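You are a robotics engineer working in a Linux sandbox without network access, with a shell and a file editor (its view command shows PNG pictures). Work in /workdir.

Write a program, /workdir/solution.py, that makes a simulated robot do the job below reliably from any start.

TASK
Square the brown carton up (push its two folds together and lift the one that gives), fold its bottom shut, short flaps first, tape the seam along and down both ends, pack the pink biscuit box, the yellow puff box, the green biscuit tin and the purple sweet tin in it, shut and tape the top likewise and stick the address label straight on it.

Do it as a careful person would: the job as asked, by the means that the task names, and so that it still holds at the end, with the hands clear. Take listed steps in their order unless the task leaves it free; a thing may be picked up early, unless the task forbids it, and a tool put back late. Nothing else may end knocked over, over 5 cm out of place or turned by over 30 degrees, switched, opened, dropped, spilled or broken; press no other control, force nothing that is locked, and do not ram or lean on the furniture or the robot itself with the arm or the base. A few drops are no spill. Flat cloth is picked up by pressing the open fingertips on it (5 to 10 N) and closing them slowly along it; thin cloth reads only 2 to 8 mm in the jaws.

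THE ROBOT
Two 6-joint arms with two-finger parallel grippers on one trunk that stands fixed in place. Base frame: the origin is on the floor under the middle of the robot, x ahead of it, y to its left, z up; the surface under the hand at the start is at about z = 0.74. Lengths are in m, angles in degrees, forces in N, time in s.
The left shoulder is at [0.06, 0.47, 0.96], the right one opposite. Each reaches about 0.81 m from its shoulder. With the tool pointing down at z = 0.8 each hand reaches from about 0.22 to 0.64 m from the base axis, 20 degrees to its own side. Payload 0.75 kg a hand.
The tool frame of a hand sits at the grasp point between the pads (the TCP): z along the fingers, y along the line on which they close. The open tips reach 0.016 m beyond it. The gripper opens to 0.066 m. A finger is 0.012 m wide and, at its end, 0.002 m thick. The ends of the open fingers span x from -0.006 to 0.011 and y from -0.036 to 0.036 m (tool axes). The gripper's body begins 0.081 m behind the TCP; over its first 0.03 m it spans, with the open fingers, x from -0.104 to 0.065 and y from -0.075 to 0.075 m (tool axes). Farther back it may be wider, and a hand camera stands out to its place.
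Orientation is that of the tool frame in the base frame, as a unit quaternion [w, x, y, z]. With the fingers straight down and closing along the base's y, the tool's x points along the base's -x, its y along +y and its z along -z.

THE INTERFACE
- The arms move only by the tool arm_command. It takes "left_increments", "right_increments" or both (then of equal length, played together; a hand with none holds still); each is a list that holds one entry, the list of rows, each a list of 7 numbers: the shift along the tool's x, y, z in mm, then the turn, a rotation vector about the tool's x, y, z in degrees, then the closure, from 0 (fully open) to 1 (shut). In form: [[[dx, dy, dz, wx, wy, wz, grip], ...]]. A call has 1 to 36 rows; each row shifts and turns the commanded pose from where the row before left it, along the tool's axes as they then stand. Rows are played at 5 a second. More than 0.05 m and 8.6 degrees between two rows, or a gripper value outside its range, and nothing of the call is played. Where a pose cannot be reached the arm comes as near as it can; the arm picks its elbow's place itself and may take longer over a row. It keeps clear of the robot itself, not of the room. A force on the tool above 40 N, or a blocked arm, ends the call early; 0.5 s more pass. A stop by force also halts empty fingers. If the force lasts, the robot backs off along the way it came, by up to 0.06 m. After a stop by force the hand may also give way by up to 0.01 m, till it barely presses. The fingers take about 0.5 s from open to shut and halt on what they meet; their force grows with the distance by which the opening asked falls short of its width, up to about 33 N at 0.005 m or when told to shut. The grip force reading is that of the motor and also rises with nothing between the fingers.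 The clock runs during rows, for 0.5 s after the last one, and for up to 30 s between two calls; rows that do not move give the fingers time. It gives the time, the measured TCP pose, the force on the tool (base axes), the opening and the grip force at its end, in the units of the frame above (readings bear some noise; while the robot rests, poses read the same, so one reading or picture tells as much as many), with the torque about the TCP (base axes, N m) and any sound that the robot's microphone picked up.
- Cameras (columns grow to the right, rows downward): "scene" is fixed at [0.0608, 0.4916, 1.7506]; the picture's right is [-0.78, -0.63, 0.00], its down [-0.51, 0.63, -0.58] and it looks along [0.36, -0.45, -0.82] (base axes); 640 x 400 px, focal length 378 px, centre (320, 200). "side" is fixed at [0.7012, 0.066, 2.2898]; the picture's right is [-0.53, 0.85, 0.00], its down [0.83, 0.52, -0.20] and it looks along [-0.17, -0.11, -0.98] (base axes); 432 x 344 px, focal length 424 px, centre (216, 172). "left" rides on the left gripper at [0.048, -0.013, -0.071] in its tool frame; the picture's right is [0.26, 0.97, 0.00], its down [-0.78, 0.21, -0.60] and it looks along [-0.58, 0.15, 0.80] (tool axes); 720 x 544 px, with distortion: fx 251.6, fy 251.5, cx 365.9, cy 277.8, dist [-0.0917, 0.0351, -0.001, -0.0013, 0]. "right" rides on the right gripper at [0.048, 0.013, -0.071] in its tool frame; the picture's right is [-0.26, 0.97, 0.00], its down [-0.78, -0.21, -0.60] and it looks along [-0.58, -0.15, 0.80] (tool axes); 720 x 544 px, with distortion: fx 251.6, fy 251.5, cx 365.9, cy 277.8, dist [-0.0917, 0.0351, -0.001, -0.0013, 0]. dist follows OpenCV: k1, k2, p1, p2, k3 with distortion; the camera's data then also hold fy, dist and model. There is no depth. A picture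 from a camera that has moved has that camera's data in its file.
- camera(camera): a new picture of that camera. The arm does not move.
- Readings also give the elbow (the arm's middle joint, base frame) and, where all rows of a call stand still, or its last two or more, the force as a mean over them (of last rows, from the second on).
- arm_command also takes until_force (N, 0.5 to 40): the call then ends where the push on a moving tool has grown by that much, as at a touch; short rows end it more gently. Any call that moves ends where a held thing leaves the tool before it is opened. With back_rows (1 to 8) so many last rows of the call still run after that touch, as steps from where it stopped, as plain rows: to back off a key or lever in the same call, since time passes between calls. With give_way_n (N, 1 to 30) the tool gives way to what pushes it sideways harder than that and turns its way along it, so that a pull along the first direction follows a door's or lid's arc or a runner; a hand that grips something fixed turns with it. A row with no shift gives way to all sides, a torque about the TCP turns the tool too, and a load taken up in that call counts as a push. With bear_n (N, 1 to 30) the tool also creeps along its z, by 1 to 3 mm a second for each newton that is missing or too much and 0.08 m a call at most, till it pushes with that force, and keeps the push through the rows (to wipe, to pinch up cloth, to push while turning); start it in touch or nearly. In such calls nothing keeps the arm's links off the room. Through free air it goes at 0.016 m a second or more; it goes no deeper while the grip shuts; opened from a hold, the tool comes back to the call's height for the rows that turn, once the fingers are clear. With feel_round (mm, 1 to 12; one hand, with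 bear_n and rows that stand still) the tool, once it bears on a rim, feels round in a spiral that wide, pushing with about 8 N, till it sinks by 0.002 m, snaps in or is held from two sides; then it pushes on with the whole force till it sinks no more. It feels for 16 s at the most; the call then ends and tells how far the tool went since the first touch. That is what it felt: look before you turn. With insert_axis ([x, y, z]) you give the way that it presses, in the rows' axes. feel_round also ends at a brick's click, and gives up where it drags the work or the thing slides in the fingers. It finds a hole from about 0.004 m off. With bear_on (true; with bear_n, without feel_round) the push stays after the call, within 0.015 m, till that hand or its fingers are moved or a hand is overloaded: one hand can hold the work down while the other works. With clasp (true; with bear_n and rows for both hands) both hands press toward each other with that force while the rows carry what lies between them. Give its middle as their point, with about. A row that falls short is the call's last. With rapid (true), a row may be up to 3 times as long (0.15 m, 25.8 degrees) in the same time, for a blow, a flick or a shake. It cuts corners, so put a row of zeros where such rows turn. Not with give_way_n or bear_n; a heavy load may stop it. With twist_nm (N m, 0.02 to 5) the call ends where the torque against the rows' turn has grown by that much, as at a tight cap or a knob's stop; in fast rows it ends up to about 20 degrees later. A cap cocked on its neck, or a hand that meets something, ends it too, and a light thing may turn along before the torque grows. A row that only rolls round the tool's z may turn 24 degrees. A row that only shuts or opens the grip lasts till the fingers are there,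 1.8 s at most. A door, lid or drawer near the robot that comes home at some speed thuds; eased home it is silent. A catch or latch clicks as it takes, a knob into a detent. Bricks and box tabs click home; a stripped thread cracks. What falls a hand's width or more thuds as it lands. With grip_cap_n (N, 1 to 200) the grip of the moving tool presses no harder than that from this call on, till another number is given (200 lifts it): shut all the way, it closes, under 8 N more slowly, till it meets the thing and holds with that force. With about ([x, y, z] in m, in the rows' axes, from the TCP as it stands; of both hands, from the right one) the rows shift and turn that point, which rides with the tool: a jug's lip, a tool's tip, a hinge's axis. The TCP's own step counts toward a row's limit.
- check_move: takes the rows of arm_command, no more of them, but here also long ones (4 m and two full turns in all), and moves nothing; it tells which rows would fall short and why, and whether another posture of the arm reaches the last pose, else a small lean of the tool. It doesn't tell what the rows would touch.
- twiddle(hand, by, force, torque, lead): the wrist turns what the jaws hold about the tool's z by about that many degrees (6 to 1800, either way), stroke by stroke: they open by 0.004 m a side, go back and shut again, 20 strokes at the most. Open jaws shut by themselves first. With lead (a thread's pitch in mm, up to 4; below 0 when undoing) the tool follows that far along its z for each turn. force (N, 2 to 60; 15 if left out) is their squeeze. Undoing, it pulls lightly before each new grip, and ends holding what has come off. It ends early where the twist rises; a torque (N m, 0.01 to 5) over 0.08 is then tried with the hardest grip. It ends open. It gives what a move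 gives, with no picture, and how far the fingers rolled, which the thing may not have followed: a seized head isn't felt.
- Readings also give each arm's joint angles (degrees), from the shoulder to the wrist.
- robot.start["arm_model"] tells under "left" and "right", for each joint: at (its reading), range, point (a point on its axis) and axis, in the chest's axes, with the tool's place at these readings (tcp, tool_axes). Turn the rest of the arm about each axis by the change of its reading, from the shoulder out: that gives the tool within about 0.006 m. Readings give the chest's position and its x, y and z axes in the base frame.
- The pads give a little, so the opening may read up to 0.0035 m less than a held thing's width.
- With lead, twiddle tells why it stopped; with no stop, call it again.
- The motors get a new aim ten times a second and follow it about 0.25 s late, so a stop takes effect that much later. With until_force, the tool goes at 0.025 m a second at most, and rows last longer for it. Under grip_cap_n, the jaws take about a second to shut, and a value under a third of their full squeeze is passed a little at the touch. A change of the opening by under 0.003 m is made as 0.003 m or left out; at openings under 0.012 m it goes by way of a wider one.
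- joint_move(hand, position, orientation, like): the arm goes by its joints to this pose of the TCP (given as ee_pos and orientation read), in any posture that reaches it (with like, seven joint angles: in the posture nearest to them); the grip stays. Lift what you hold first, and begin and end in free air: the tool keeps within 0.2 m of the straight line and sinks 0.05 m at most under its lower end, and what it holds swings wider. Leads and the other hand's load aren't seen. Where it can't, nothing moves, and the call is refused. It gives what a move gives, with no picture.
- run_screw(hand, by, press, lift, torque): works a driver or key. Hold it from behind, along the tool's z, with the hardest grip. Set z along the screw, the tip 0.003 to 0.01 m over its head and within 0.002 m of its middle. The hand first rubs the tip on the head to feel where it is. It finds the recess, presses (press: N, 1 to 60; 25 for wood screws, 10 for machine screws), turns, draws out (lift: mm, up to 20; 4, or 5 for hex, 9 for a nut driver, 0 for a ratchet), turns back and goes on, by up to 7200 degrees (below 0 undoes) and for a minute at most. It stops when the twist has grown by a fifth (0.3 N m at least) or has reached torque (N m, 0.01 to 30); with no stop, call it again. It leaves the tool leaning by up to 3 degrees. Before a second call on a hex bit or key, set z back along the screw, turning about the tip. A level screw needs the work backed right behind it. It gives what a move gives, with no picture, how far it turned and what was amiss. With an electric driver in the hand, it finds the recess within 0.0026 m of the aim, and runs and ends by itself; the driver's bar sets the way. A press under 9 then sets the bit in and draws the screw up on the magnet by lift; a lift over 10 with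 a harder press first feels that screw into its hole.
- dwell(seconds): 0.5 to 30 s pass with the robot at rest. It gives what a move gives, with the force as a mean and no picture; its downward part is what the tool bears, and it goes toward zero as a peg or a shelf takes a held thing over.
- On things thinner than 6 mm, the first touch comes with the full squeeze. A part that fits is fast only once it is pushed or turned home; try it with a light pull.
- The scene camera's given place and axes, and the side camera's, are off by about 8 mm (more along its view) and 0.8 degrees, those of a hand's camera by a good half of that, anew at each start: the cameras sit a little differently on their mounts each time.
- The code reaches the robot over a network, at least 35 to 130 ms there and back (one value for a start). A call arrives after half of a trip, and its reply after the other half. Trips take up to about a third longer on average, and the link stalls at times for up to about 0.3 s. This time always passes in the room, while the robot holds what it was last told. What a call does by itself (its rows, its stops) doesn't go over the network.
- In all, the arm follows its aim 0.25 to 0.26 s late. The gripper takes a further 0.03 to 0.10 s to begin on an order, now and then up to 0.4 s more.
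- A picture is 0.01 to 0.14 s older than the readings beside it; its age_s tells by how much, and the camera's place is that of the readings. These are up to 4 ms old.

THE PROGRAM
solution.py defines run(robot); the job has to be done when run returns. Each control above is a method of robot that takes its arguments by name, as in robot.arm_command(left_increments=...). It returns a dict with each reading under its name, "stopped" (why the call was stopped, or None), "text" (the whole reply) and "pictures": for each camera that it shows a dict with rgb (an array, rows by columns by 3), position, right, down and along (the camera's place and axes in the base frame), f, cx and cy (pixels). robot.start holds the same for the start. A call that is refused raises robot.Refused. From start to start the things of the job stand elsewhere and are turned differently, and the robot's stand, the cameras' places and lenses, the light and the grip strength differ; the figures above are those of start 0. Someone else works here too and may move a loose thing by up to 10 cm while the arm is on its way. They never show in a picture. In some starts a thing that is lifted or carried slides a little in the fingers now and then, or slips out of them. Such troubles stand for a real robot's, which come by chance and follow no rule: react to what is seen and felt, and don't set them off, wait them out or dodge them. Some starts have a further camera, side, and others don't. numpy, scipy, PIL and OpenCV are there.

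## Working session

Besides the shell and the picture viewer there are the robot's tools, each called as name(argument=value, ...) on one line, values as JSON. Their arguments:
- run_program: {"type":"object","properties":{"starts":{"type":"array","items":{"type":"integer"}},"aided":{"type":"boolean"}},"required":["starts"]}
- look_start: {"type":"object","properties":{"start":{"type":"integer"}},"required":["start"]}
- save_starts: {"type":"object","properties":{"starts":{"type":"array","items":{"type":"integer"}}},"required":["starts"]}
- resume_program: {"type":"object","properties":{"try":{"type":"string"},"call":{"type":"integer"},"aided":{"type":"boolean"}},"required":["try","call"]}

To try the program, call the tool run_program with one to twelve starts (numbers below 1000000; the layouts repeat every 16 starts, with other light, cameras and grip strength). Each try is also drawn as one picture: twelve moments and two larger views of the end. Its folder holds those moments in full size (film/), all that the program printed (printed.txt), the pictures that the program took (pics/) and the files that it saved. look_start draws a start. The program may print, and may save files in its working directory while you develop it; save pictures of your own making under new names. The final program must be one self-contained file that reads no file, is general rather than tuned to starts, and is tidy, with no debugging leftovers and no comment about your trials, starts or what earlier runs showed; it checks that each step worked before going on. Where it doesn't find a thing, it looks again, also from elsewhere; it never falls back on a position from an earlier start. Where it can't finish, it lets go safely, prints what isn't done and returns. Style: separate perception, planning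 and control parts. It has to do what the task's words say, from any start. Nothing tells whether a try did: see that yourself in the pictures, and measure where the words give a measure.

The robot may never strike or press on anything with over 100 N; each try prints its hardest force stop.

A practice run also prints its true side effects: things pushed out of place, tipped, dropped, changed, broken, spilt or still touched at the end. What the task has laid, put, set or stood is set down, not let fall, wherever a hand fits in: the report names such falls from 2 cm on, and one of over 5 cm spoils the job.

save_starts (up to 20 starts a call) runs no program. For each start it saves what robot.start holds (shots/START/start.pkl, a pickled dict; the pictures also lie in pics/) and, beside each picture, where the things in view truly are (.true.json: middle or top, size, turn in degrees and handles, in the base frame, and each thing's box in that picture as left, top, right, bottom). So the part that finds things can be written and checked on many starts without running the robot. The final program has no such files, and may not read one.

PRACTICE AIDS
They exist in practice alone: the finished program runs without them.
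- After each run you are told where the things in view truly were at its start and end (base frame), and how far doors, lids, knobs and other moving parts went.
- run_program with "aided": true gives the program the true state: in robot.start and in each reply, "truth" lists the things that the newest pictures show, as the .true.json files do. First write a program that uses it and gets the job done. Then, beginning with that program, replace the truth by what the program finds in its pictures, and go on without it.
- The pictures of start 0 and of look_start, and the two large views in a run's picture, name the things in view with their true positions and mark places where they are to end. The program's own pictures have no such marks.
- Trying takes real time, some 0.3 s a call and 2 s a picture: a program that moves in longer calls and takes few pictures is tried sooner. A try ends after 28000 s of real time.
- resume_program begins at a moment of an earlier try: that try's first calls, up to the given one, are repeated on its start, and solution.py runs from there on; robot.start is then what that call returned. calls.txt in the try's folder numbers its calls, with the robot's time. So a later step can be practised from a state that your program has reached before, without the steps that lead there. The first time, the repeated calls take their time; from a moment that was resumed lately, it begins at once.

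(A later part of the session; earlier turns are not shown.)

View /workdir/v/a.png

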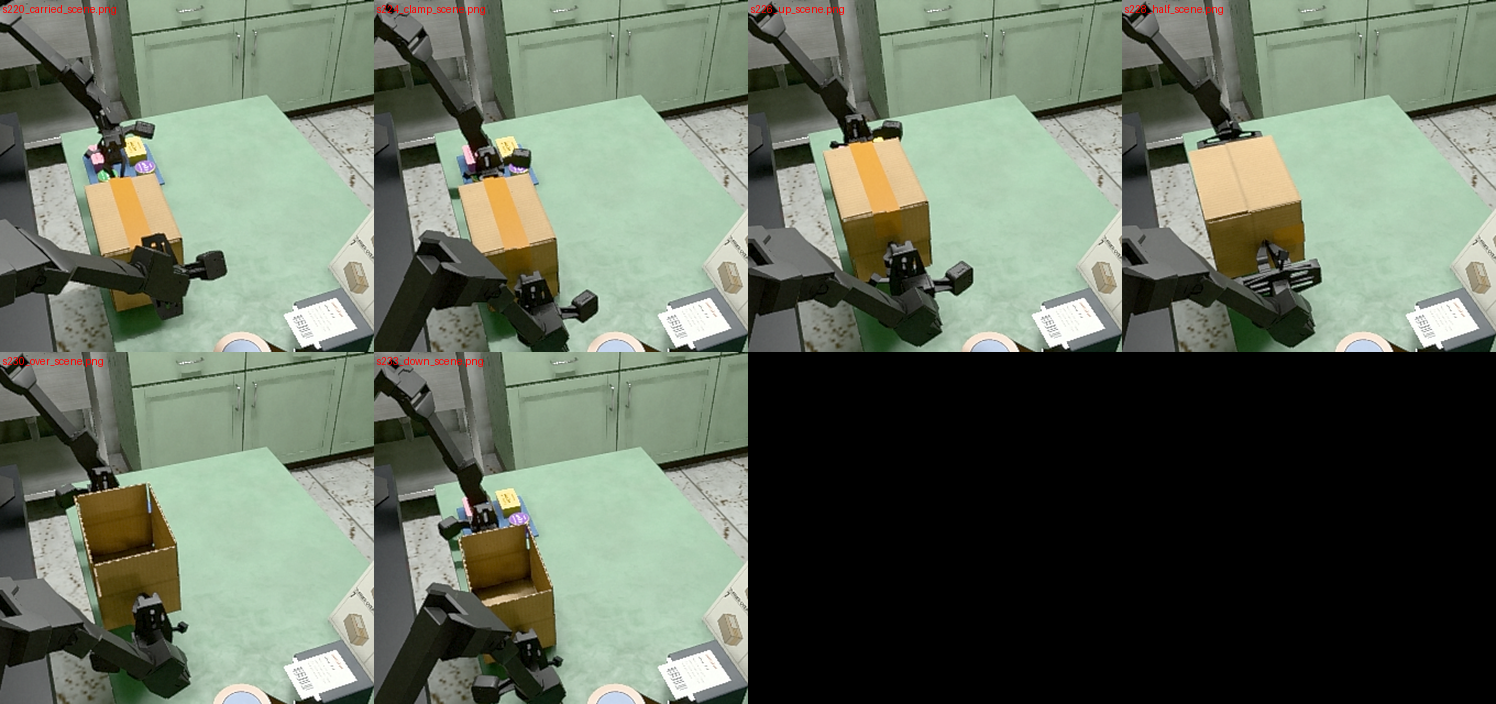

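```bash
cd /workdir; ls; ls dev; ls runs | tail -20; cat dev/a_geom.py
```

```text
__pycache__
dev
pics
runs
shots
solution.py
start0
v
a_geom.py
base0.py
c_control.py
cal.pkl
cal0.py
cal1.py
cal2.py
cal3.py
d_task.py
dry.py
dv.py
e1.py
e2.py
e3.py
e4.py
e5.py
e6.py
fr.py
fr2.py
harness.py
last
mk
mont.py
stiff.py
t1.py
t2.py
t3.py
045_start2
046_start2
047_start2
048_start2
049_start2
050_start2
051_start2
052_start2
053_start2
054_start2
055_start2
056_start2
057_start2
058_start2
059_start2
060_start2
061_start2
062_start2
063_start2
dry
import numpy as np
import cv2
from scipy.ndimage import map_coordinates
from scipy.optimize import least_squares
from scipy.spatial.transform import Rotation

# ======================================================================
# Geometry and kinematics
# ======================================================================

X, Y, Z = np.eye(3)
SIDE = {"left": 1, "right": -1}
TABLE = 0.74
JOINT_RANGE = np.array([[-175, 175], [-104, 70], [2, 178], [-175, 175], [-105, 126], [-175, 175]], float)
UPPER_ARM, UPPER_ARM_BEND = np.hypot(0.3, 0.06), np.arctan2(0.06, 0.3)
FOREARM, HAND_LENGTH = 0.3, 0.2
TIP = 0.016


class Trouble(Exception):
    """A step of the job cannot be done or did not work."""


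def unit(v):
    v = np.asarray(v, float)
    return v / np.linalg.norm(v)


def sind(deg):
    return np.sin(np.radians(deg))


def cosd(deg):
    return np.cos(np.radians(deg))


def wrap(deg, period=360.0):
    return (deg + period / 2) % period - period / 2


def heading(v):
    return np.degrees(np.arctan2(v[1], v[0]))


def rot_x(deg):
    c, s = cosd(deg), sind(deg)
    return np.array([[1, 0, 0], [0, c, -s], [0, s, c]])


def rot_y(deg):
    c, s = cosd(deg), sind(deg)
    return np.array([[c, 0, s], [0, 1, 0], [-s, 0, c]])


def rot_z(deg):
    c, s = cosd(deg), sind(deg)
    return np.array([[c, -s, 0], [s, c, 0], [0, 0, 1]])


def rot_vec(degrees):
    return cv2.Rodrigues(np.radians(np.asarray(degrees, float)))[0]


def turn_of(R):
    """Rotation vector of a matrix, in degrees."""
    return np.degrees(Rotation.from_matrix(R).as_rotvec())


def pose(p=(0, 0, 0), R=None):
    T = np.eye(4)
    T[:3, 3] = p
    if R is not None:
        T[:3, :3] = R
    return T


def flat_pose(x, y, yaw, z=TABLE):
    return pose((x, y, z), rot_z(yaw))


def small_pose(v):
    """Pose from a shift in mm and a rotation vector in degrees."""
    return pose(np.asarray(v[:3]) / 1000, rot_vec(v[3:6]))


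def inv(T):
    return pose(-T[:3, :3].T @ T[:3, 3], T[:3, :3].T)


def at(T, points):
    return np.asarray(points, float) @ T[:3, :3].T + T[:3, 3]


def shifted(T, d):
    return pose(T[:3, 3] + np.asarray(d, float), T[:3, :3])


def about(point, R):
    """The motion that turns by R about a point."""
    point = np.asarray(point, float)
    return pose(point - R @ point, R)


def blend(A, B, t):
    R = A[:3, :3] @ rot_vec(turn_of(A[:3, :3].T @ B[:3, :3]) * t)
    return pose(A[:3, 3] * (1 - t) + B[:3, 3] * t, R)


def square_up(R):
    u, _, v = np.linalg.svd(R)
    return u @ v


def tool(azimuth, tilt, roll=0.0):
    """Fingers leaning by tilt from straight down toward azimuth; at roll 0 the camera is on the low side."""
    return rot_z(azimuth) @ rot_y(180 - tilt) @ rot_z(roll)


def tip_pose(point, R):
    """The tool pose that has the middle of the fingertips at a point."""
    return pose(np.asarray(point, float) - TIP * R[:, 2], R)


def shoulder(hand):
    return np.array([0.06, 0.47 * SIDE[hand], 0.96])


def arm_frames(hand, q):
    """Shoulder, elbow, wrist and TCP, and the frame after each joint."""
    s = SIDE[hand]
    R1 = rot_z(-s * q[0])
    R2 = R1 @ rot_y(q[1])
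    R3 = R2 @ rot_y(q[2])
    R4 = R3 @ rot_z(-s * q[3])
    R5 = R4 @ rot_y(q[4])
    R6 = R5 @ rot_z(-s * q[5])
    elbow = shoulder(hand) + R2 @ (0.06, 0, 0.3)
    wrist = elbow + FOREARM * R3[:, 2]
    return (shoulder(hand), elbow, wrist, wrist + HAND_LENGTH * R6[:, 2]), (R1, R2, R3, R4, R5, R6)


def forward(hand, q):
    points, frames = arm_frames(hand, q)
    return pose(points[3], frames[5])


def inverse(hand, T, near=None):
    """Joint angles for a tool pose (the wrist posture closest to near), or None if it is too far."""
    s, R = SIDE[hand], T[:3, :3]
    w = T[:3, 3] - HAND_LENGTH * R[:, 2] - shoulder(hand)
    c = (w @ w - UPPER_ARM ** 2 - FOREARM ** 2) / (2 * UPPER_ARM * FOREARM)
    if abs(c) > 1:
        return None
    bend = np.arccos(c)
    lean = np.arctan2(np.hypot(w[0], w[1]), w[2]) - np.arctan2(FOREARM * np.sin(bend), UPPER_ARM + FOREARM * c)
    swing, lift, elbow = heading(w), np.degrees(lean - UPPER_ARM_BEND), np.degrees(bend + UPPER_ARM_BEND)
    M = (rot_z(swing) @ rot_y(lift + elbow)).T @ R
    pitch = np.degrees(np.arccos(np.clip(M[2, 2], -1, 1)))
    found = [np.array([-s * swing, lift, elbow, -s * heading(k * M[:2, 2]), k * pitch,
                       -s * heading((-k * M[2, 0], k * M[2, 1]))]) for k in (1, -1)]
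    return found[0] if near is None else min(found, key=lambda q: np.abs(q - near).sum())


def room_in_joints(q):
    """Degrees to the nearest joint limit; a nearly straight elbow counts as one."""
    if q is None:
        return -90.0
    return float(min(np.min(q - JOINT_RANGE[:, 0]), np.min(JOINT_RANGE[:, 1] - q), q[2] - 18))


def jacobian(hand, q):
    (p0, p1, p2, p3), R = arm_frames(hand, q)
    s = SIDE[hand]
    axes = np.array([-s * R[0][:, 2], R[1][:, 1], R[2][:, 1], -s * R[3][:, 2], R[4][:, 1], -s * R[5][:, 2]])
    return np.vstack([np.cross(axes, p3 - np.array([p0, p0, p1, p2, p2, p2])).T, axes.T])


def gravity_torques(hand, q, load):
    """Joint torques from the arm's weight and a load (mass, place in the tool frame)."""
    (p0, p1, p2, p3), R = arm_frames(hand, q)
    J = jacobian(hand, q)
    masses = [(0.8, (p0 + p1) / 2 + 0.05 * R[1][:, 2], 2), (0.7, (p1 + p2) / 2, 3),
              (0.75, p2 + R[5] @ (-0.01, 0, 0.09), 6), (load[0], p3 + R[5] @ load[1], 6)]
    torques = np.zeros(6)
    for mass, centre, joints in masses:
        weight = -9.81 * mass * Z
        torques[:joints] += (J.T @ np.r_[weight, np.cross(centre - p3, weight)])[:joints]
    return torques
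```

```bash
cd /workdir/dev; cat c_control.py; cat d_task.py
```

```text
# ======================================================================
# Control
# ======================================================================

ROW_TIME, ROW_SHIFT, ROW_TURN, CALL_ROWS = 0.2, 0.042, 7.0, 36
FULL_OPENING = 0.066
JOINT_GIVE = np.array([0.9, 0.14, 0.15, 0.55, 0.55, 1.0])     # degrees per N m
JOINT_PLAY = np.array([0.06, 0.27, 0.27, 0.1, 0.17, 0.12])    # degrees, from friction
PLAY_PER_TORQUE = np.array([0, 0.06, 0, 0, 0, 0])
NO_LOAD = (0.0, np.zeros(3))
OPEN, SHUT = 0.0, 1.0


def closure(opening):
    return float(np.clip(1 - opening / FULL_OPENING, 0, 1))


def camera_mount(hand):
    s = SIDE[hand]
    axes = [[0.256 * s, -0.776, -0.5763], [0.9666, 0.2063 * s, 0.152 * s], [0.001 * s, -0.596, 0.803]]
    return pose((0.048, -0.0133 * s, -0.0707), square_up(np.array(axes)))


class Arm:
    """One arm: its calibration, its last readings and the command that it holds."""

    def __init__(self, hand):
        self.hand = hand
        self.offsets = np.zeros(6)
        self.mount = camera_mount(hand)
        self.read = None
        self.aim = None
        self.command = None
        self.synced = False
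        self.lean = np.zeros(6)
        self.grip = OPEN
        self.load = NO_LOAD
        self.push = np.zeros(3)
        self.push_point = np.zeros(3)
        self.width = FULL_OPENING
        self.force = np.zeros(3)

    def take_readings(self, reply):
        joints = np.array(reply[self.hand + "_joint angles"], float)[[0, 1, 3, 4, 5, 6]]
        J = jacobian(self.hand, joints)[:3]
        miss = np.array(reply[self.hand + "_ee_pos"]) - forward(self.hand, joints)[:3, 3]
        self.read = joints + np.degrees(J.T @ np.linalg.solve(J @ J.T + 0.01 * np.eye(3), miss))
        self.width = reply[self.hand + "_width"]
        self.force = np.array(reply.get(self.hand + "_mean force") or reply[self.hand + "_wrist_force"], float)
        self.torque = np.array(reply[self.hand + "_ft_torque"], float)

    @property
    def joints(self):
        return self.read + self.offsets

    @property
    def pose(self):
        return forward(self.hand, self.joints)

    @property
    def goal(self):
        return forward(self.hand, self.aim)

    def command_for(self, q, lean):
        """The pose to command so that the soft joints come to rest at q."""
        torques = gravity_torques(self.hand, q, self.load)
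        play = JOINT_PLAY + PLAY_PER_TORQUE * np.abs(torques)
        lever = forward(self.hand, q)[:3, :3] @ self.push_point
        torques = torques - jacobian(self.hand, q).T @ np.r_[self.push, np.cross(lever, self.push)]
        return forward(self.hand, q - self.offsets - JOINT_GIVE * torques + play * lean)

    def joints_along(self, poses):
        q, path = self.aim, []
        for T in poses:
            q = inverse(self.hand, T, q)
            if room_in_joints(None if q is None else q - self.offsets) < 0:
                raise Trouble(f"the {self.hand} hand cannot reach {np.round(T[:3, 3], 3)}")
            path.append(q)
        return path


def row_between(A, B, grip):
    D = inv(A) @ B
    return [*(D[:3, 3] * 1000).tolist(), *turn_of(D[:3, :3]).tolist(), float(grip)]


def rows_needed(A, B, speed):
    """How many rows the step takes at a speed in m/s; turns are slowed in proportion."""
    step = min(ROW_SHIFT, speed * ROW_TIME)
    turn = min(ROW_TURN, 1.5 + 250 * step)
    return max(np.linalg.norm(B[:3, 3] - A[:3, 3]) / step, np.linalg.norm(turn_of(A[:3, :3].T @ B[:3, :3])) / turn)


class Body:
    """Both arms and the link to the robot."""

    def __init__(self, robot):
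        self.robot = robot
        self.arms = {hand: Arm(hand) for hand in SIDE}
        self.note(robot.start)

    def note(self, reply):
        self.reply = reply
        for arm in self.arms.values():
            arm.take_readings(reply)
        return reply

    def place(self, hand, T):
        """Go to a pose by a joint move, after which the commanded pose is known exactly."""
        arm = self.arms[hand]
        q = inverse(hand, T, arm.joints)
        lean = np.clip((q - arm.joints) / 0.3, -1, 1)
        command = arm.command_for(q, lean)
        x, y, z, w = Rotation.from_matrix(command[:3, :3]).as_quat()
        like = np.insert(q - arm.offsets, 2, 0.0)
        self.note(self.robot.joint_move(hand=hand, position=command[:3, 3].tolist(),
                                        orientation=[w, x, y, z], like=like.tolist()))
        arm.aim, arm.lean, arm.command, arm.synced = q, lean, command, True

    def resync(self, *hands):
        """In free air, renew the commanded pose of hands that were stopped."""
        for hand in hands:
            if not self.arms[hand].synced:
                self.place(hand, self.arms[hand].goal)

    def play(self, paths, grips=None, **options):
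        """Play joint paths, one entry a row. Returns why they were stopped, or None."""
        count = max(len(path) for path in paths.values())
        steps = {}
        for hand, path in paths.items():
            arm = self.arms[hand]
            grip = (grips or {}).get(hand, arm.grip)
            grip = [grip] * count if np.isscalar(grip) else list(grip) + [grip[-1]] * count
            q, lean, steps[hand] = arm.aim, arm.lean, []
            for i in range(count):
                ahead = path[min(i, len(path) - 1)]
                lean, q = np.clip(lean + (ahead - q) / 0.15, -1, 1), ahead
                steps[hand].append((q, lean, arm.command_for(q, lean), grip[i]))
        steps = self.split_long_rows(steps)
        count = len(next(iter(steps.values())))
        size = int(np.ceil(count / np.ceil(count / CALL_ROWS)))
        for first in range(0, count, size):
            stopped = self.send({hand: s[first:first + size] for hand, s in steps.items()}, options)
            if stopped:
                return stopped
        return None

    def split_long_rows(self, steps):
        before = {hand: (arm.aim, arm.lean, arm.command, arm.grip) for hand, arm in self.arms.items()}
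        result = {hand: [] for hand in steps}
        for row in zip(*steps.values()):
            pairs = {hand: (before[hand], step) for hand, step in zip(steps, row)}
            parts = int(max(rows_needed(a[2], b[2], 1.0) for a, b in pairs.values()) / 1.17) + 1
            for hand, (a, b) in pairs.items():
                for t in np.arange(1, parts + 1) / parts:
                    result[hand].append((a[0] + (b[0] - a[0]) * t, b[1], blend(a[2], b[2], t), b[3]))
                before[hand] = b
        return result

    def send(self, steps, options):
        rows = {}
        for hand, part in steps.items():
            commands = [self.arms[hand].command] + [step[2] for step in part]
            rows[hand + "_increments"] = [[row_between(A, step[2], step[3]) for A, step in zip(commands, part)]]
        reply = self.note(self.robot.arm_command(**rows, **options))
        stopped = reply["stopped"] or ("out of reach" if "out of reach" in reply["text"] else None)
        for hand, part in steps.items():
            arm = self.arms[hand]
            if stopped:
                self.follow_stop(arm, part, stopped)
            else:
                arm.aim, arm.lean, arm.command, arm.grip = part[-1]
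        return stopped

    def follow_stop(self, arm, part, why):
        """Work out where a stop has left the commanded pose."""
        measured = forward(arm.hand, arm.read)
        digits = why.split("row ")[1].split()[0].strip(":,;") if "row " in why else ""
        row = min(int(digits), len(part)) - 1 if digits.isdigit() else len(part) - 1
        arm.grip, arm.lean = part[row][3], part[row][1]
        if "row's line" in why:
            line = [arm.command] + [step[2] for step in part]
            along = [blend(line[row], line[row + 1], t) for t in np.linspace(-2, 1, 61)]
            arm.command = min(along, key=lambda T: np.linalg.norm(T[:3, 3] - measured[:3, 3]))
        else:
            arm.command = arm.command_for(arm.joints, 0) if "left the tool" in why else measured
        arm.aim, arm.synced = arm.joints, False

    def move(self, speed=0.2, grips=None, until_force=None, **waypoints):
        """Straight tool moves through waypoints; with both hands the waypoints are passed together."""
        waypoints = {hand: [w] if isinstance(w, np.ndarray) else list(w) for hand, w in waypoints.items()}
        last = {hand: self.arms[hand].goal for hand in waypoints}
        legs = [{hand: w[min(i, len(w) - 1)] for hand, w in waypoints.items()}
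                for i in range(max(len(w) for w in waypoints.values()))]
        ends = [last] + legs
        lengths = [max(1e-6, *(rows_needed(a[h], b[h], speed) for h in a)) for a, b in zip(ends, legs)]
        lengths = [np.ceil(n) if n > 1.5 else n for n in lengths]
        marks = np.r_[0, np.cumsum(lengths)]
        poses = {hand: [] for hand in waypoints}
        for s in np.linspace(0, marks[-1], max(1, int(np.ceil(marks[-1] - 1e-3))) + 1)[1:]:
            i = min(len(legs) - 1, int(np.searchsorted(marks, s) - 1))
            for hand in poses:
                poses[hand].append(blend(ends[i][hand], legs[i][hand], (s - marks[i]) / lengths[i]))
        paths = {hand: self.arms[hand].joints_along(p) for hand, p in poses.items()}
        return self.play(paths, grips, **({"until_force": until_force} if until_force else {}))

    def swing(self, grips=None, **targets):
        """Free moves that are straight in the joints."""
        ends = {hand: inverse(hand, T) if T.ndim == 2 else T for hand, T in targets.items()}
        if any(room_in_joints(q) < 0 for q in ends.values()):
            raise Trouble("a pose is out of reach")
        count = 1
        for hand, q in ends.items():
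            start = self.arms[hand].aim
            poses = [forward(hand, start + (q - start) * t) for t in np.linspace(0, 1, 9)]
            count = max(count, int(8 * max(rows_needed(A, B, 1.0) for A, B in zip(poses, poses[1:]))) + 1)
        return self.play({hand: [self.arms[hand].aim + (q - self.arms[hand].aim) * (i + 1) / count for i in range(count)]
                          for hand, q in ends.items()}, grips)

    def press(self, **forces):
        """Set the force with which hands bear on what they touch in the next moves."""
        for hand, force in forces.items():
            self.arms[hand].push = np.zeros(3) + force

    def hold(self, rows=1, cap=None, **grips):
        """Stand still and work the fingers."""
        return self.play({hand: [self.arms[hand].aim] * rows for hand in grips}, grips,
                         **({"grip_cap_n": cap} if cap else {}))


# ======================================================================
# Planning
# ======================================================================

CARD, FLAP, HALF_LENGTH, HALF_WIDTH, SHORT_DROP = 0.0035, 0.075, 0.11, 0.075, 0.004
ROLLER_RADIUS = 0.011
ROLLER = pose((0.140, -0.051, 0.001), np.c_[(-cosd(55), -sind(55), 0), (0, 0, 1), (cosd(145), sind(145), 0)])
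GUN_GRASP = pose((-0.040, -0.018, 0.001), tool(0, 0, 180))
GUN_NOSE = np.array((0.14, -0.051, -0.029))
GUN_LOAD = (0.42, at(inv(GUN_GRASP), (0.02, 0, 0)))


def touch(point, R, contact=(0, 0, 0.017)):
    """The tool pose that has a point of the hand at a point."""
    return pose(np.asarray(point, float) - R @ contact, R)


def finger_touch(point, R, opening, side):
    """The tool pose that has the tip of the finger on one side at a point."""
    return touch(point, R, (0.0025, np.sign(R[:, 1] @ side) * (opening / 2 + 0.001), 0.017))


def aim_tool(z, x):
    y = unit(np.cross(z, x))
    return np.c_[np.cross(y, unit(z)), y, unit(z)]


def within_reach(hand, T, reach=0.578):
    """The pose leant about the fingertips toward the shoulder as far as the arm needs."""
    tip = at(T, (0, 0, TIP))
    axis = unit(np.cross(-T[:3, 2], shoulder(hand) - tip))
    for lean in range(0, 60, 2):
        leant = about(tip, rot_vec(axis * lean)) @ T
        if np.linalg.norm(at(leant, (0, 0, -HAND_LENGTH)) - shoulder(hand)) < reach:
            break
    return leant


def on_flap(angle, radius, off=CARD):
    """How far inward and how far up from its hinge a point on a flap's outer face lies."""
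    return radius * sind(angle) - off * cosd(angle), radius * cosd(angle) + off * sind(angle)


def over_short_wall(hand, inward, up):
    """Fingers open along the seam, the inner one at a place counted from the short flap's hinge."""
    s = SIDE[hand]
    return finger_touch((0.022, s * (HALF_LENGTH - inward), up - SHORT_DROP), tool(0, 15), FULL_OPENING, -s * Y)


def on_long_flap(hand, angle, radius=0.052, off=CARD):
    s = SIDE[hand]
    inward, up = on_flap(angle, radius, off)
    return touch((s * (HALF_WIDTH - inward), 0.002 * s, up), rot_y(12 * s) @ tool(-90 * s, 32, 90 - 90 * s))


def astride_seam(up, along=0.045):
    return touch((0, along, up), tool(-90, 42), (0.008, 0, 0.017))


def beside_seam(up):
    return touch((0.058, 0.055, up), aim_tool((-0.55, -0.35, -0.76), -X))


def with_roller(across, along, up, pitch):
    """The hand's pose for a place of the gun's roller, in the frame of the carton's shut face."""
    return pose((across, along, up), rot_z(90) @ rot_y(pitch)) @ inv(ROLLER) @ GUN_GRASP


def gun_raising(lying):
    """Hand poses that stand the gun up while its nose stays on the table."""
    nose = at(lying, GUN_NOSE)
    upright = pose(nose, rot_z(heading(lying[:3, 0]) / 2 + 145)) @ inv(ROLLER)
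    poses = []
    for t in np.linspace(0.06, 1, 13):
        R = blend(lying, upright, t)[:3, :3]
        poses.append(touch(nose + Z * 0.013 * np.sqrt(max(0, 1 - R[2, 2] ** 2)), R, GUN_NOSE) @ GUN_GRASP)
    return poses


def on_end_wall(hand, height, rise, roll, swing=0.0, off=0.0):
    """Shut fingertips on an end wall, the hand rising from them at an angle and rolled about the wall's normal."""
    s = SIDE[hand]
    R = rot_z(swing) @ rot_x(s * rise) @ rot_y(roll) @ tool(-90 * s, 90)
    return touch((0, s * (HALF_LENGTH + CARD + off + 0.002), height), R, (0.0025, 0, 0.017))


def inside_long_flap(hand, angle, radius=0.055):
    """Shut fingertips on the inner face of a long flap that leans outward by an angle; the right hand has the far one."""
    s = SIDE[hand]
    inward, up = on_flap(-angle, radius, -0.003)
    return touch((-s * (HALF_WIDTH - inward), 0.002 * s, up), rot_y(-10 * (hand == "right")) @ tool(-90 * s, 35, 0))
```

```bash
cd /workdir/dev; cat harness.py; cat e6.py; cat mk; cat last; cat dry.py
```

```text
# ---- development harness (not part of the final program)
import pickle, os, sys, time, traceback, json
np.set_printoptions(precision=3, suppress=True, linewidth=220)
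LOG = open('log.txt', 'w')
def log(*a): print(*a, file=LOG, flush=True)
class Tap:
    def __init__(s, robot): s.r = robot; s.start = robot.start; s.Refused = robot.Refused; s.n = 0; s.truth = {}; s.clock = robot.start.get('clock', 0); s.see(robot.start)
    def see(s, r):
        s.clock = r.get('clock', s.clock)
        for t in r.get('truth') or []: s.truth[t['name']] = dict(t, at=s.clock)
    def __getattr__(s, name):
        def f(**k):
            r = getattr(s.r, name)(**k); s.n += 1; s.see(r)
            extra = [l for l in r['text'].split('\n') if not l.startswith(('left_', 'right_', 'chest', 'clock', 'right joints', 'left joints', 'stops so far', 'taken'))]
            if extra: log('   !', s.n, r.get('clock'), ' | '.join(extra)[:330])
            return r
        return f
def tstate(tap):
    T = tap.truth; c = T.get('brown carton', {}); s = f"carton {c.get('centre')} yaw {c.get('yaw')} tilt {c.get('tilt')} "
    for n, t in sorted(T.items()):
        if 'now' in t: s += ''.join(w[0] for w in n.split()[2:]) + ('=' if t['at'] >= tap.clock - 0.01 else '~') + f"{t['now']:.0f} "
    return s
def snap(b, tag, cams=('scene',)):
    for c in cams:
        r = b.robot.camera(camera=c); p = r['pictures'][c]
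        cv2.imwrite(f's{b.robot.n:03d}_{tag}_{c}.png', p['rgb'][:, :, ::-1])
        pickle.dump((p, {h: (a.read, a.offsets, a.mount, a.width) for h, a in b.arms.items()}, b.robot.truth), open(f's{b.robot.n:03d}_{tag}_{c}.pkl', 'wb'))
    log(b.robot.n, tag, tstate(b.robot))
def status(b, tag='', hands=SIDE):
    for h in hands:
        a = b.arms[h]; log(b.robot.n, tag, h[0], 'p', a.pose[:3, 3], 'err', ((a.pose - a.goal)[:3, 3] * 1000).round(1), 'F', a.force.round(1), 'M', a.torque, 'w', a.width)
def save(b, tag, **extra):
    pickle.dump((b.robot.n, {h: a.__dict__ for h, a in b.arms.items()}, b.robot.truth, extra), open(f'state_{tag}.pkl', 'wb')); log('== saved', tag, 'call', b.robot.n)
def restore(b, path):
    n, arms, truth, extra = pickle.load(open(path, 'rb')); b.robot.n = n; b.robot.truth = {**truth, **b.robot.truth}
    for h in arms: b.arms[h].__dict__.update(arms[h])
    return extra
CAL = {2: {'left': ([1.36, .45, -.21, -4.33, .06, -2.65], [2.86, 2.88, 3.28, -.21, .06, .06]), 'right': ([-.95, .35, -.5, 1.15, 1.65, -.18], [-2.67, 3.84, 7.05, .62, 0, .02])}}
def known(b, st=2):
    for h, a in b.arms.items(): a.offsets = np.array(CAL[st][h][0]); a.mount = camera_mount(h) @ small_pose(CAL[st][h][1])
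REC=[]
def run(robot):
    b = Body(Tap(robot)); send = b.send
    def spy(steps, options):
        r = send(steps, options)
        for h, a in b.arms.items():
            if a.command is not None: REC.append((b.robot.n, h, r, a.command.copy(), a.read.copy(), a.force.copy(), a.torque.copy(), a.aim.copy(), a.offsets.copy(), a.lean.copy()))
        return r
    b.send = spy
    try: experiment(b)
    except Exception: log(traceback.format_exc()); print('EXC')
    pickle.dump(REC, open('rec.pkl', 'wb'))
def cp(point,R,c): return pose(np.asarray(point)-R@np.asarray(c),R)
def resync(b,hands=SIDE):
    for h in hands:
        a=b.arms[h]; a.aim=a.joints; a.lean=np.zeros(6); a.command=a.command_for(a.aim,a.lean)
def ang(b,n): return b.robot.truth['brown carton '+n]['now']
def ctr(b,n=''): return np.array(b.robot.truth[('brown carton '+n).strip()]['centre'])
def goto(b,hand,T,near=None,grip=None):
    q=inverse(hand,T,b.arms[hand].aim if near is None else np.array(near,float)); log('goto',hand,q)
    return b.swing(grips={hand:grip} if grip is not None else None,**{hand:q})
def eye(b,hand,target,dist,R):
    m=b.arms[hand].mount; d=unit((-0.12,0,1))
    return pose(np.asarray(target)-R@(m[:3,3]+dist*d),R)
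def begin(b):
    known(b)
    for h,a in b.arms.items(): b.place(h,pose((0.33,0.33*SIDE[h],0.98),tool(0,0)))
def gun_true(b):
    t=b.robot.truth['blue tape gun']; return pose(t['centre'],rot_z(t['yaw']))
_ROLLER=pose((0.140,-0.051,0.001),np.c_[(-cosd(55),-sind(55),0),(0,0,1),(cosd(145),sind(145),0)])
def _gun_at(H,p,travel,pitch=0): return pose(p,rot_z(travel)@rot_y(pitch))@inv(H@ROLLER)
def with_x(az,tilt,want):
    return max((tool(az,tilt,r) for r in (0,90,-90,180)),key=lambda R:R[:,0]@np.array(want,float))
def hinge(b,name):
    """frame of a flap: origin on hinge, x inward, y along hinge, z up"""
    t=b.robot.truth['brown carton '+name]; y=unit(np.array(t['axis'])*[1,1,0]); return pose(t['pivot'],np.c_[np.cross(y,Z),y,Z])
def onflap(F,a,r,v=0,off=0.0035): return at(F,(r*sind(a)-off*cosd(a),v,r*cosd(a)+off*sind(a)))
def _aim_tool(z,x):
    z=unit(z); y=unit(np.cross(z,x)); return np.c_[np.cross(y,z),y,z]
def carton_true(b,top):
    c=(ctr(b)+ctr(b,'back wall'))/2; return flat_pose(c[0],c[1],b.robot.truth['brown carton']['yaw']+90,top)
def gs(b,tag,cams=('scene',)):
    R=b.arms['right']; snap(b,tag,cams); status(b,tag)
    t=b.robot.truth['blue tape gun']; G=inv(b.S)@R.pose@inv(GUN_GRASP)@ROLLER; log('    gun-model',((gun_true(b)-R.pose@inv(GUN_GRASP))[:3,3]*1000).round(1), t['tilt'], 'roller S', G[:3,3], 'pitch', round(-np.degrees(np.arcsin(G[2,0])),1), R.joints.round())
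def experiment(b):
    restore(b,'../054_start2/state_taped.pkl'); L,R=b.arms['left'],b.arms['right']
    S=carton_true(b,0.86); yaw=heading(S[:3,0]); log(S)
    for h in SIDE: b.arms[h].push_point=np.array((0,0,0.017))
    def clamp(C,f): b.press(**{h:C[:3,:3]@(0,-SIDE[h]*f,0) for h in SIDE})
    def hands(C,off=0): return {h:C@on_end_wall(h,0,40,90,-0.7*heading(C[:3,0]),off) for h in SIDE}
    b.swing(grips={h:closure(0.002) for h in SIDE},**{h:inverse(h,within_reach(h,shifted(hands(S,0.025)[h],(0,0,0.10))),b.arms[h].aim) for h in SIDE})
    b.move(0.1,**{h:within_reach(h,T) for h,T in hands(S,0.02).items()}); b.move(0.04,**{h:within_reach(h,T,0.585) for h,T in hands(S,0.0).items()})
    S2=flat_pose(0.38,-0.02,0,0.86)
    for t in (0,0.25,0.5,0.75,1):
        C=blend(S,S2,t); clamp(C,6); b.move(0.08,**{h:within_reach(h,T,0.585) for h,T in hands(C).items()})
    clamp(S2,0); b.move(0.05,**hands(S2,0.015)); snap(b,'carried'); status(b); S=carton_true(b,0)
    def way(steps,off=0): return {h:[S@on_end_wall(h,z,rise,roll,0,off) for z,rise,roll in steps] for h in SIDE}
    b.move(0.1,**way([(0.835,9,90)],0.012)); b.move(0.04,**way([(0.835,9,90)])); clamp(S,7); b.hold(2,left=L.grip,right=R.grip); snap(b,'clamp'); status(b)
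    b.move(0.08,**way([(0.93,3,90)])); snap(b,'up'); status(b)
    b.move(0.1,**way([(0.93,3,r) for r in (120,150,180)])); snap(b,'half'); status(b)
    b.move(0.1,**way([(0.93,3,r) for r in (210,240,270)])); snap(b,'over'); status(b)
    b.move(0.08,**way([(0.835,9,270)])); b.move(0.03,**way([(0.823,9,270)])); snap(b,'down'); status(b)
    clamp(S,0); b.move(0.05,**way([(0.823,9,270)],0.02)); b.move(0.15,**way([(0.88,25,270),(0.96,45,270)],0.04)); b.resync(*SIDE); snap(b,'turned'); save(b,'turned')
    S=carton_true(b,0.8415); S=flat_pose(S[0,3],S[1,3],wrap(heading(S[:3,0]),180),0.8415)
    b.swing(**{h:inverse(h,S@shifted(inside_long_flap(h,-20),(0,0,0.06)),b.arms[h].aim) for h in SIDE})
    b.move(0.1,**{h:S@inside_long_flap(h,-15) for h in SIDE}); last=-15
    for a,f in ((20,(3,1)),(50,(2,2)),(80,(0,3))):
        b.press(**{h:S[:3,:3]@(-SIDE[h]*f[0],0,-f[1]) for h in SIDE})
        b.move(0.05,**{h:[S@inside_long_flap(h,t) for t in np.linspace(last,a,4)] for h in SIDE}); last=a; status(b,f'a{a}'); snap(b,f'a{a}')
    b.press(left=0,right=0)
    b.move(0.1,**{h:[S@inside_long_flap(h,50),S@inside_long_flap(h,20),S@shifted(inside_long_flap(h,20),(0,0.05*SIDE[h],0.1))] for h in SIDE}); snap(b,'splayed'); save(b,'splayed',S=S)
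#!/bin/bash
cd /workdir/dev; cat a_geom.py $(ls b_*.py 2>/dev/null) c_control.py $(ls d_*.py 2>/dev/null) harness.py $1 > ../solution.py; python3 -m py_compile ../solution.py
#!/bin/bash
cd /workdir/runs; d=$(ls -d [0-9]*/|sort|tail -1); cd $d; echo $d; cat log.txt; [ $# -gt 0 ] && python3 /workdir/dev/mont.py $(for p in $1; do ls $p; done) -g 0.75 -r ${@:2}
"""kinematic dry run of ../solution.py's experiment: flags unreachable poses and joint jumps"""
import os,sys,pickle
os.makedirs('/workdir/runs/dry',exist_ok=True); os.chdir('/workdir/runs/dry')
g={'__name__':'sol'}; exec(compile(open('/workdir/solution.py').read(),'solution.py','exec'),g)
np=g['np']; start=pickle.load(open('/workdir/shots/2/start.pkl','rb'))
class Fake:
    Refused=Exception
    def __init__(s): s.start=start
b=g['Body'](g['Tap'](Fake())); rows=[0]
def send(steps,options):
    for h,part in steps.items():
        a=b.arms[h]; q=np.array([a.aim]+[p[0] for p in part]); j=np.abs(np.diff(q,axis=0)).max(); room=min(g['room_in_joints'](x) for x in q)
        if j>25 or room<4: print('call',b.robot.n+1,h,'jump',j.round(),'room',round(room,1),q[0].round(),q[-1].round())
        a.aim,a.lean,a.command,a.grip=part[-1]; a.read=a.aim-a.offsets
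    rows[0]+=len(part)+2.5; b.robot.n+=1
def place(h,T):
    a=b.arms[h]; a.aim=g['inverse'](h,T,a.joints); a.command=a.command_for(a.aim,0); a.read=a.aim-a.offsets; a.synced=True; b.robot.n+=1
b.send=send; b.place=place
def snap(b,tag,cams=('scene',)): b.robot.n+=len(cams)
g['snap']=snap; g['save']=lambda *a,**k:None; g['gs']=lambda *a,**k:None
g['experiment'](b); print('dry ok, calls',b.robot.n,'seconds',rows[0]*0.2)
```

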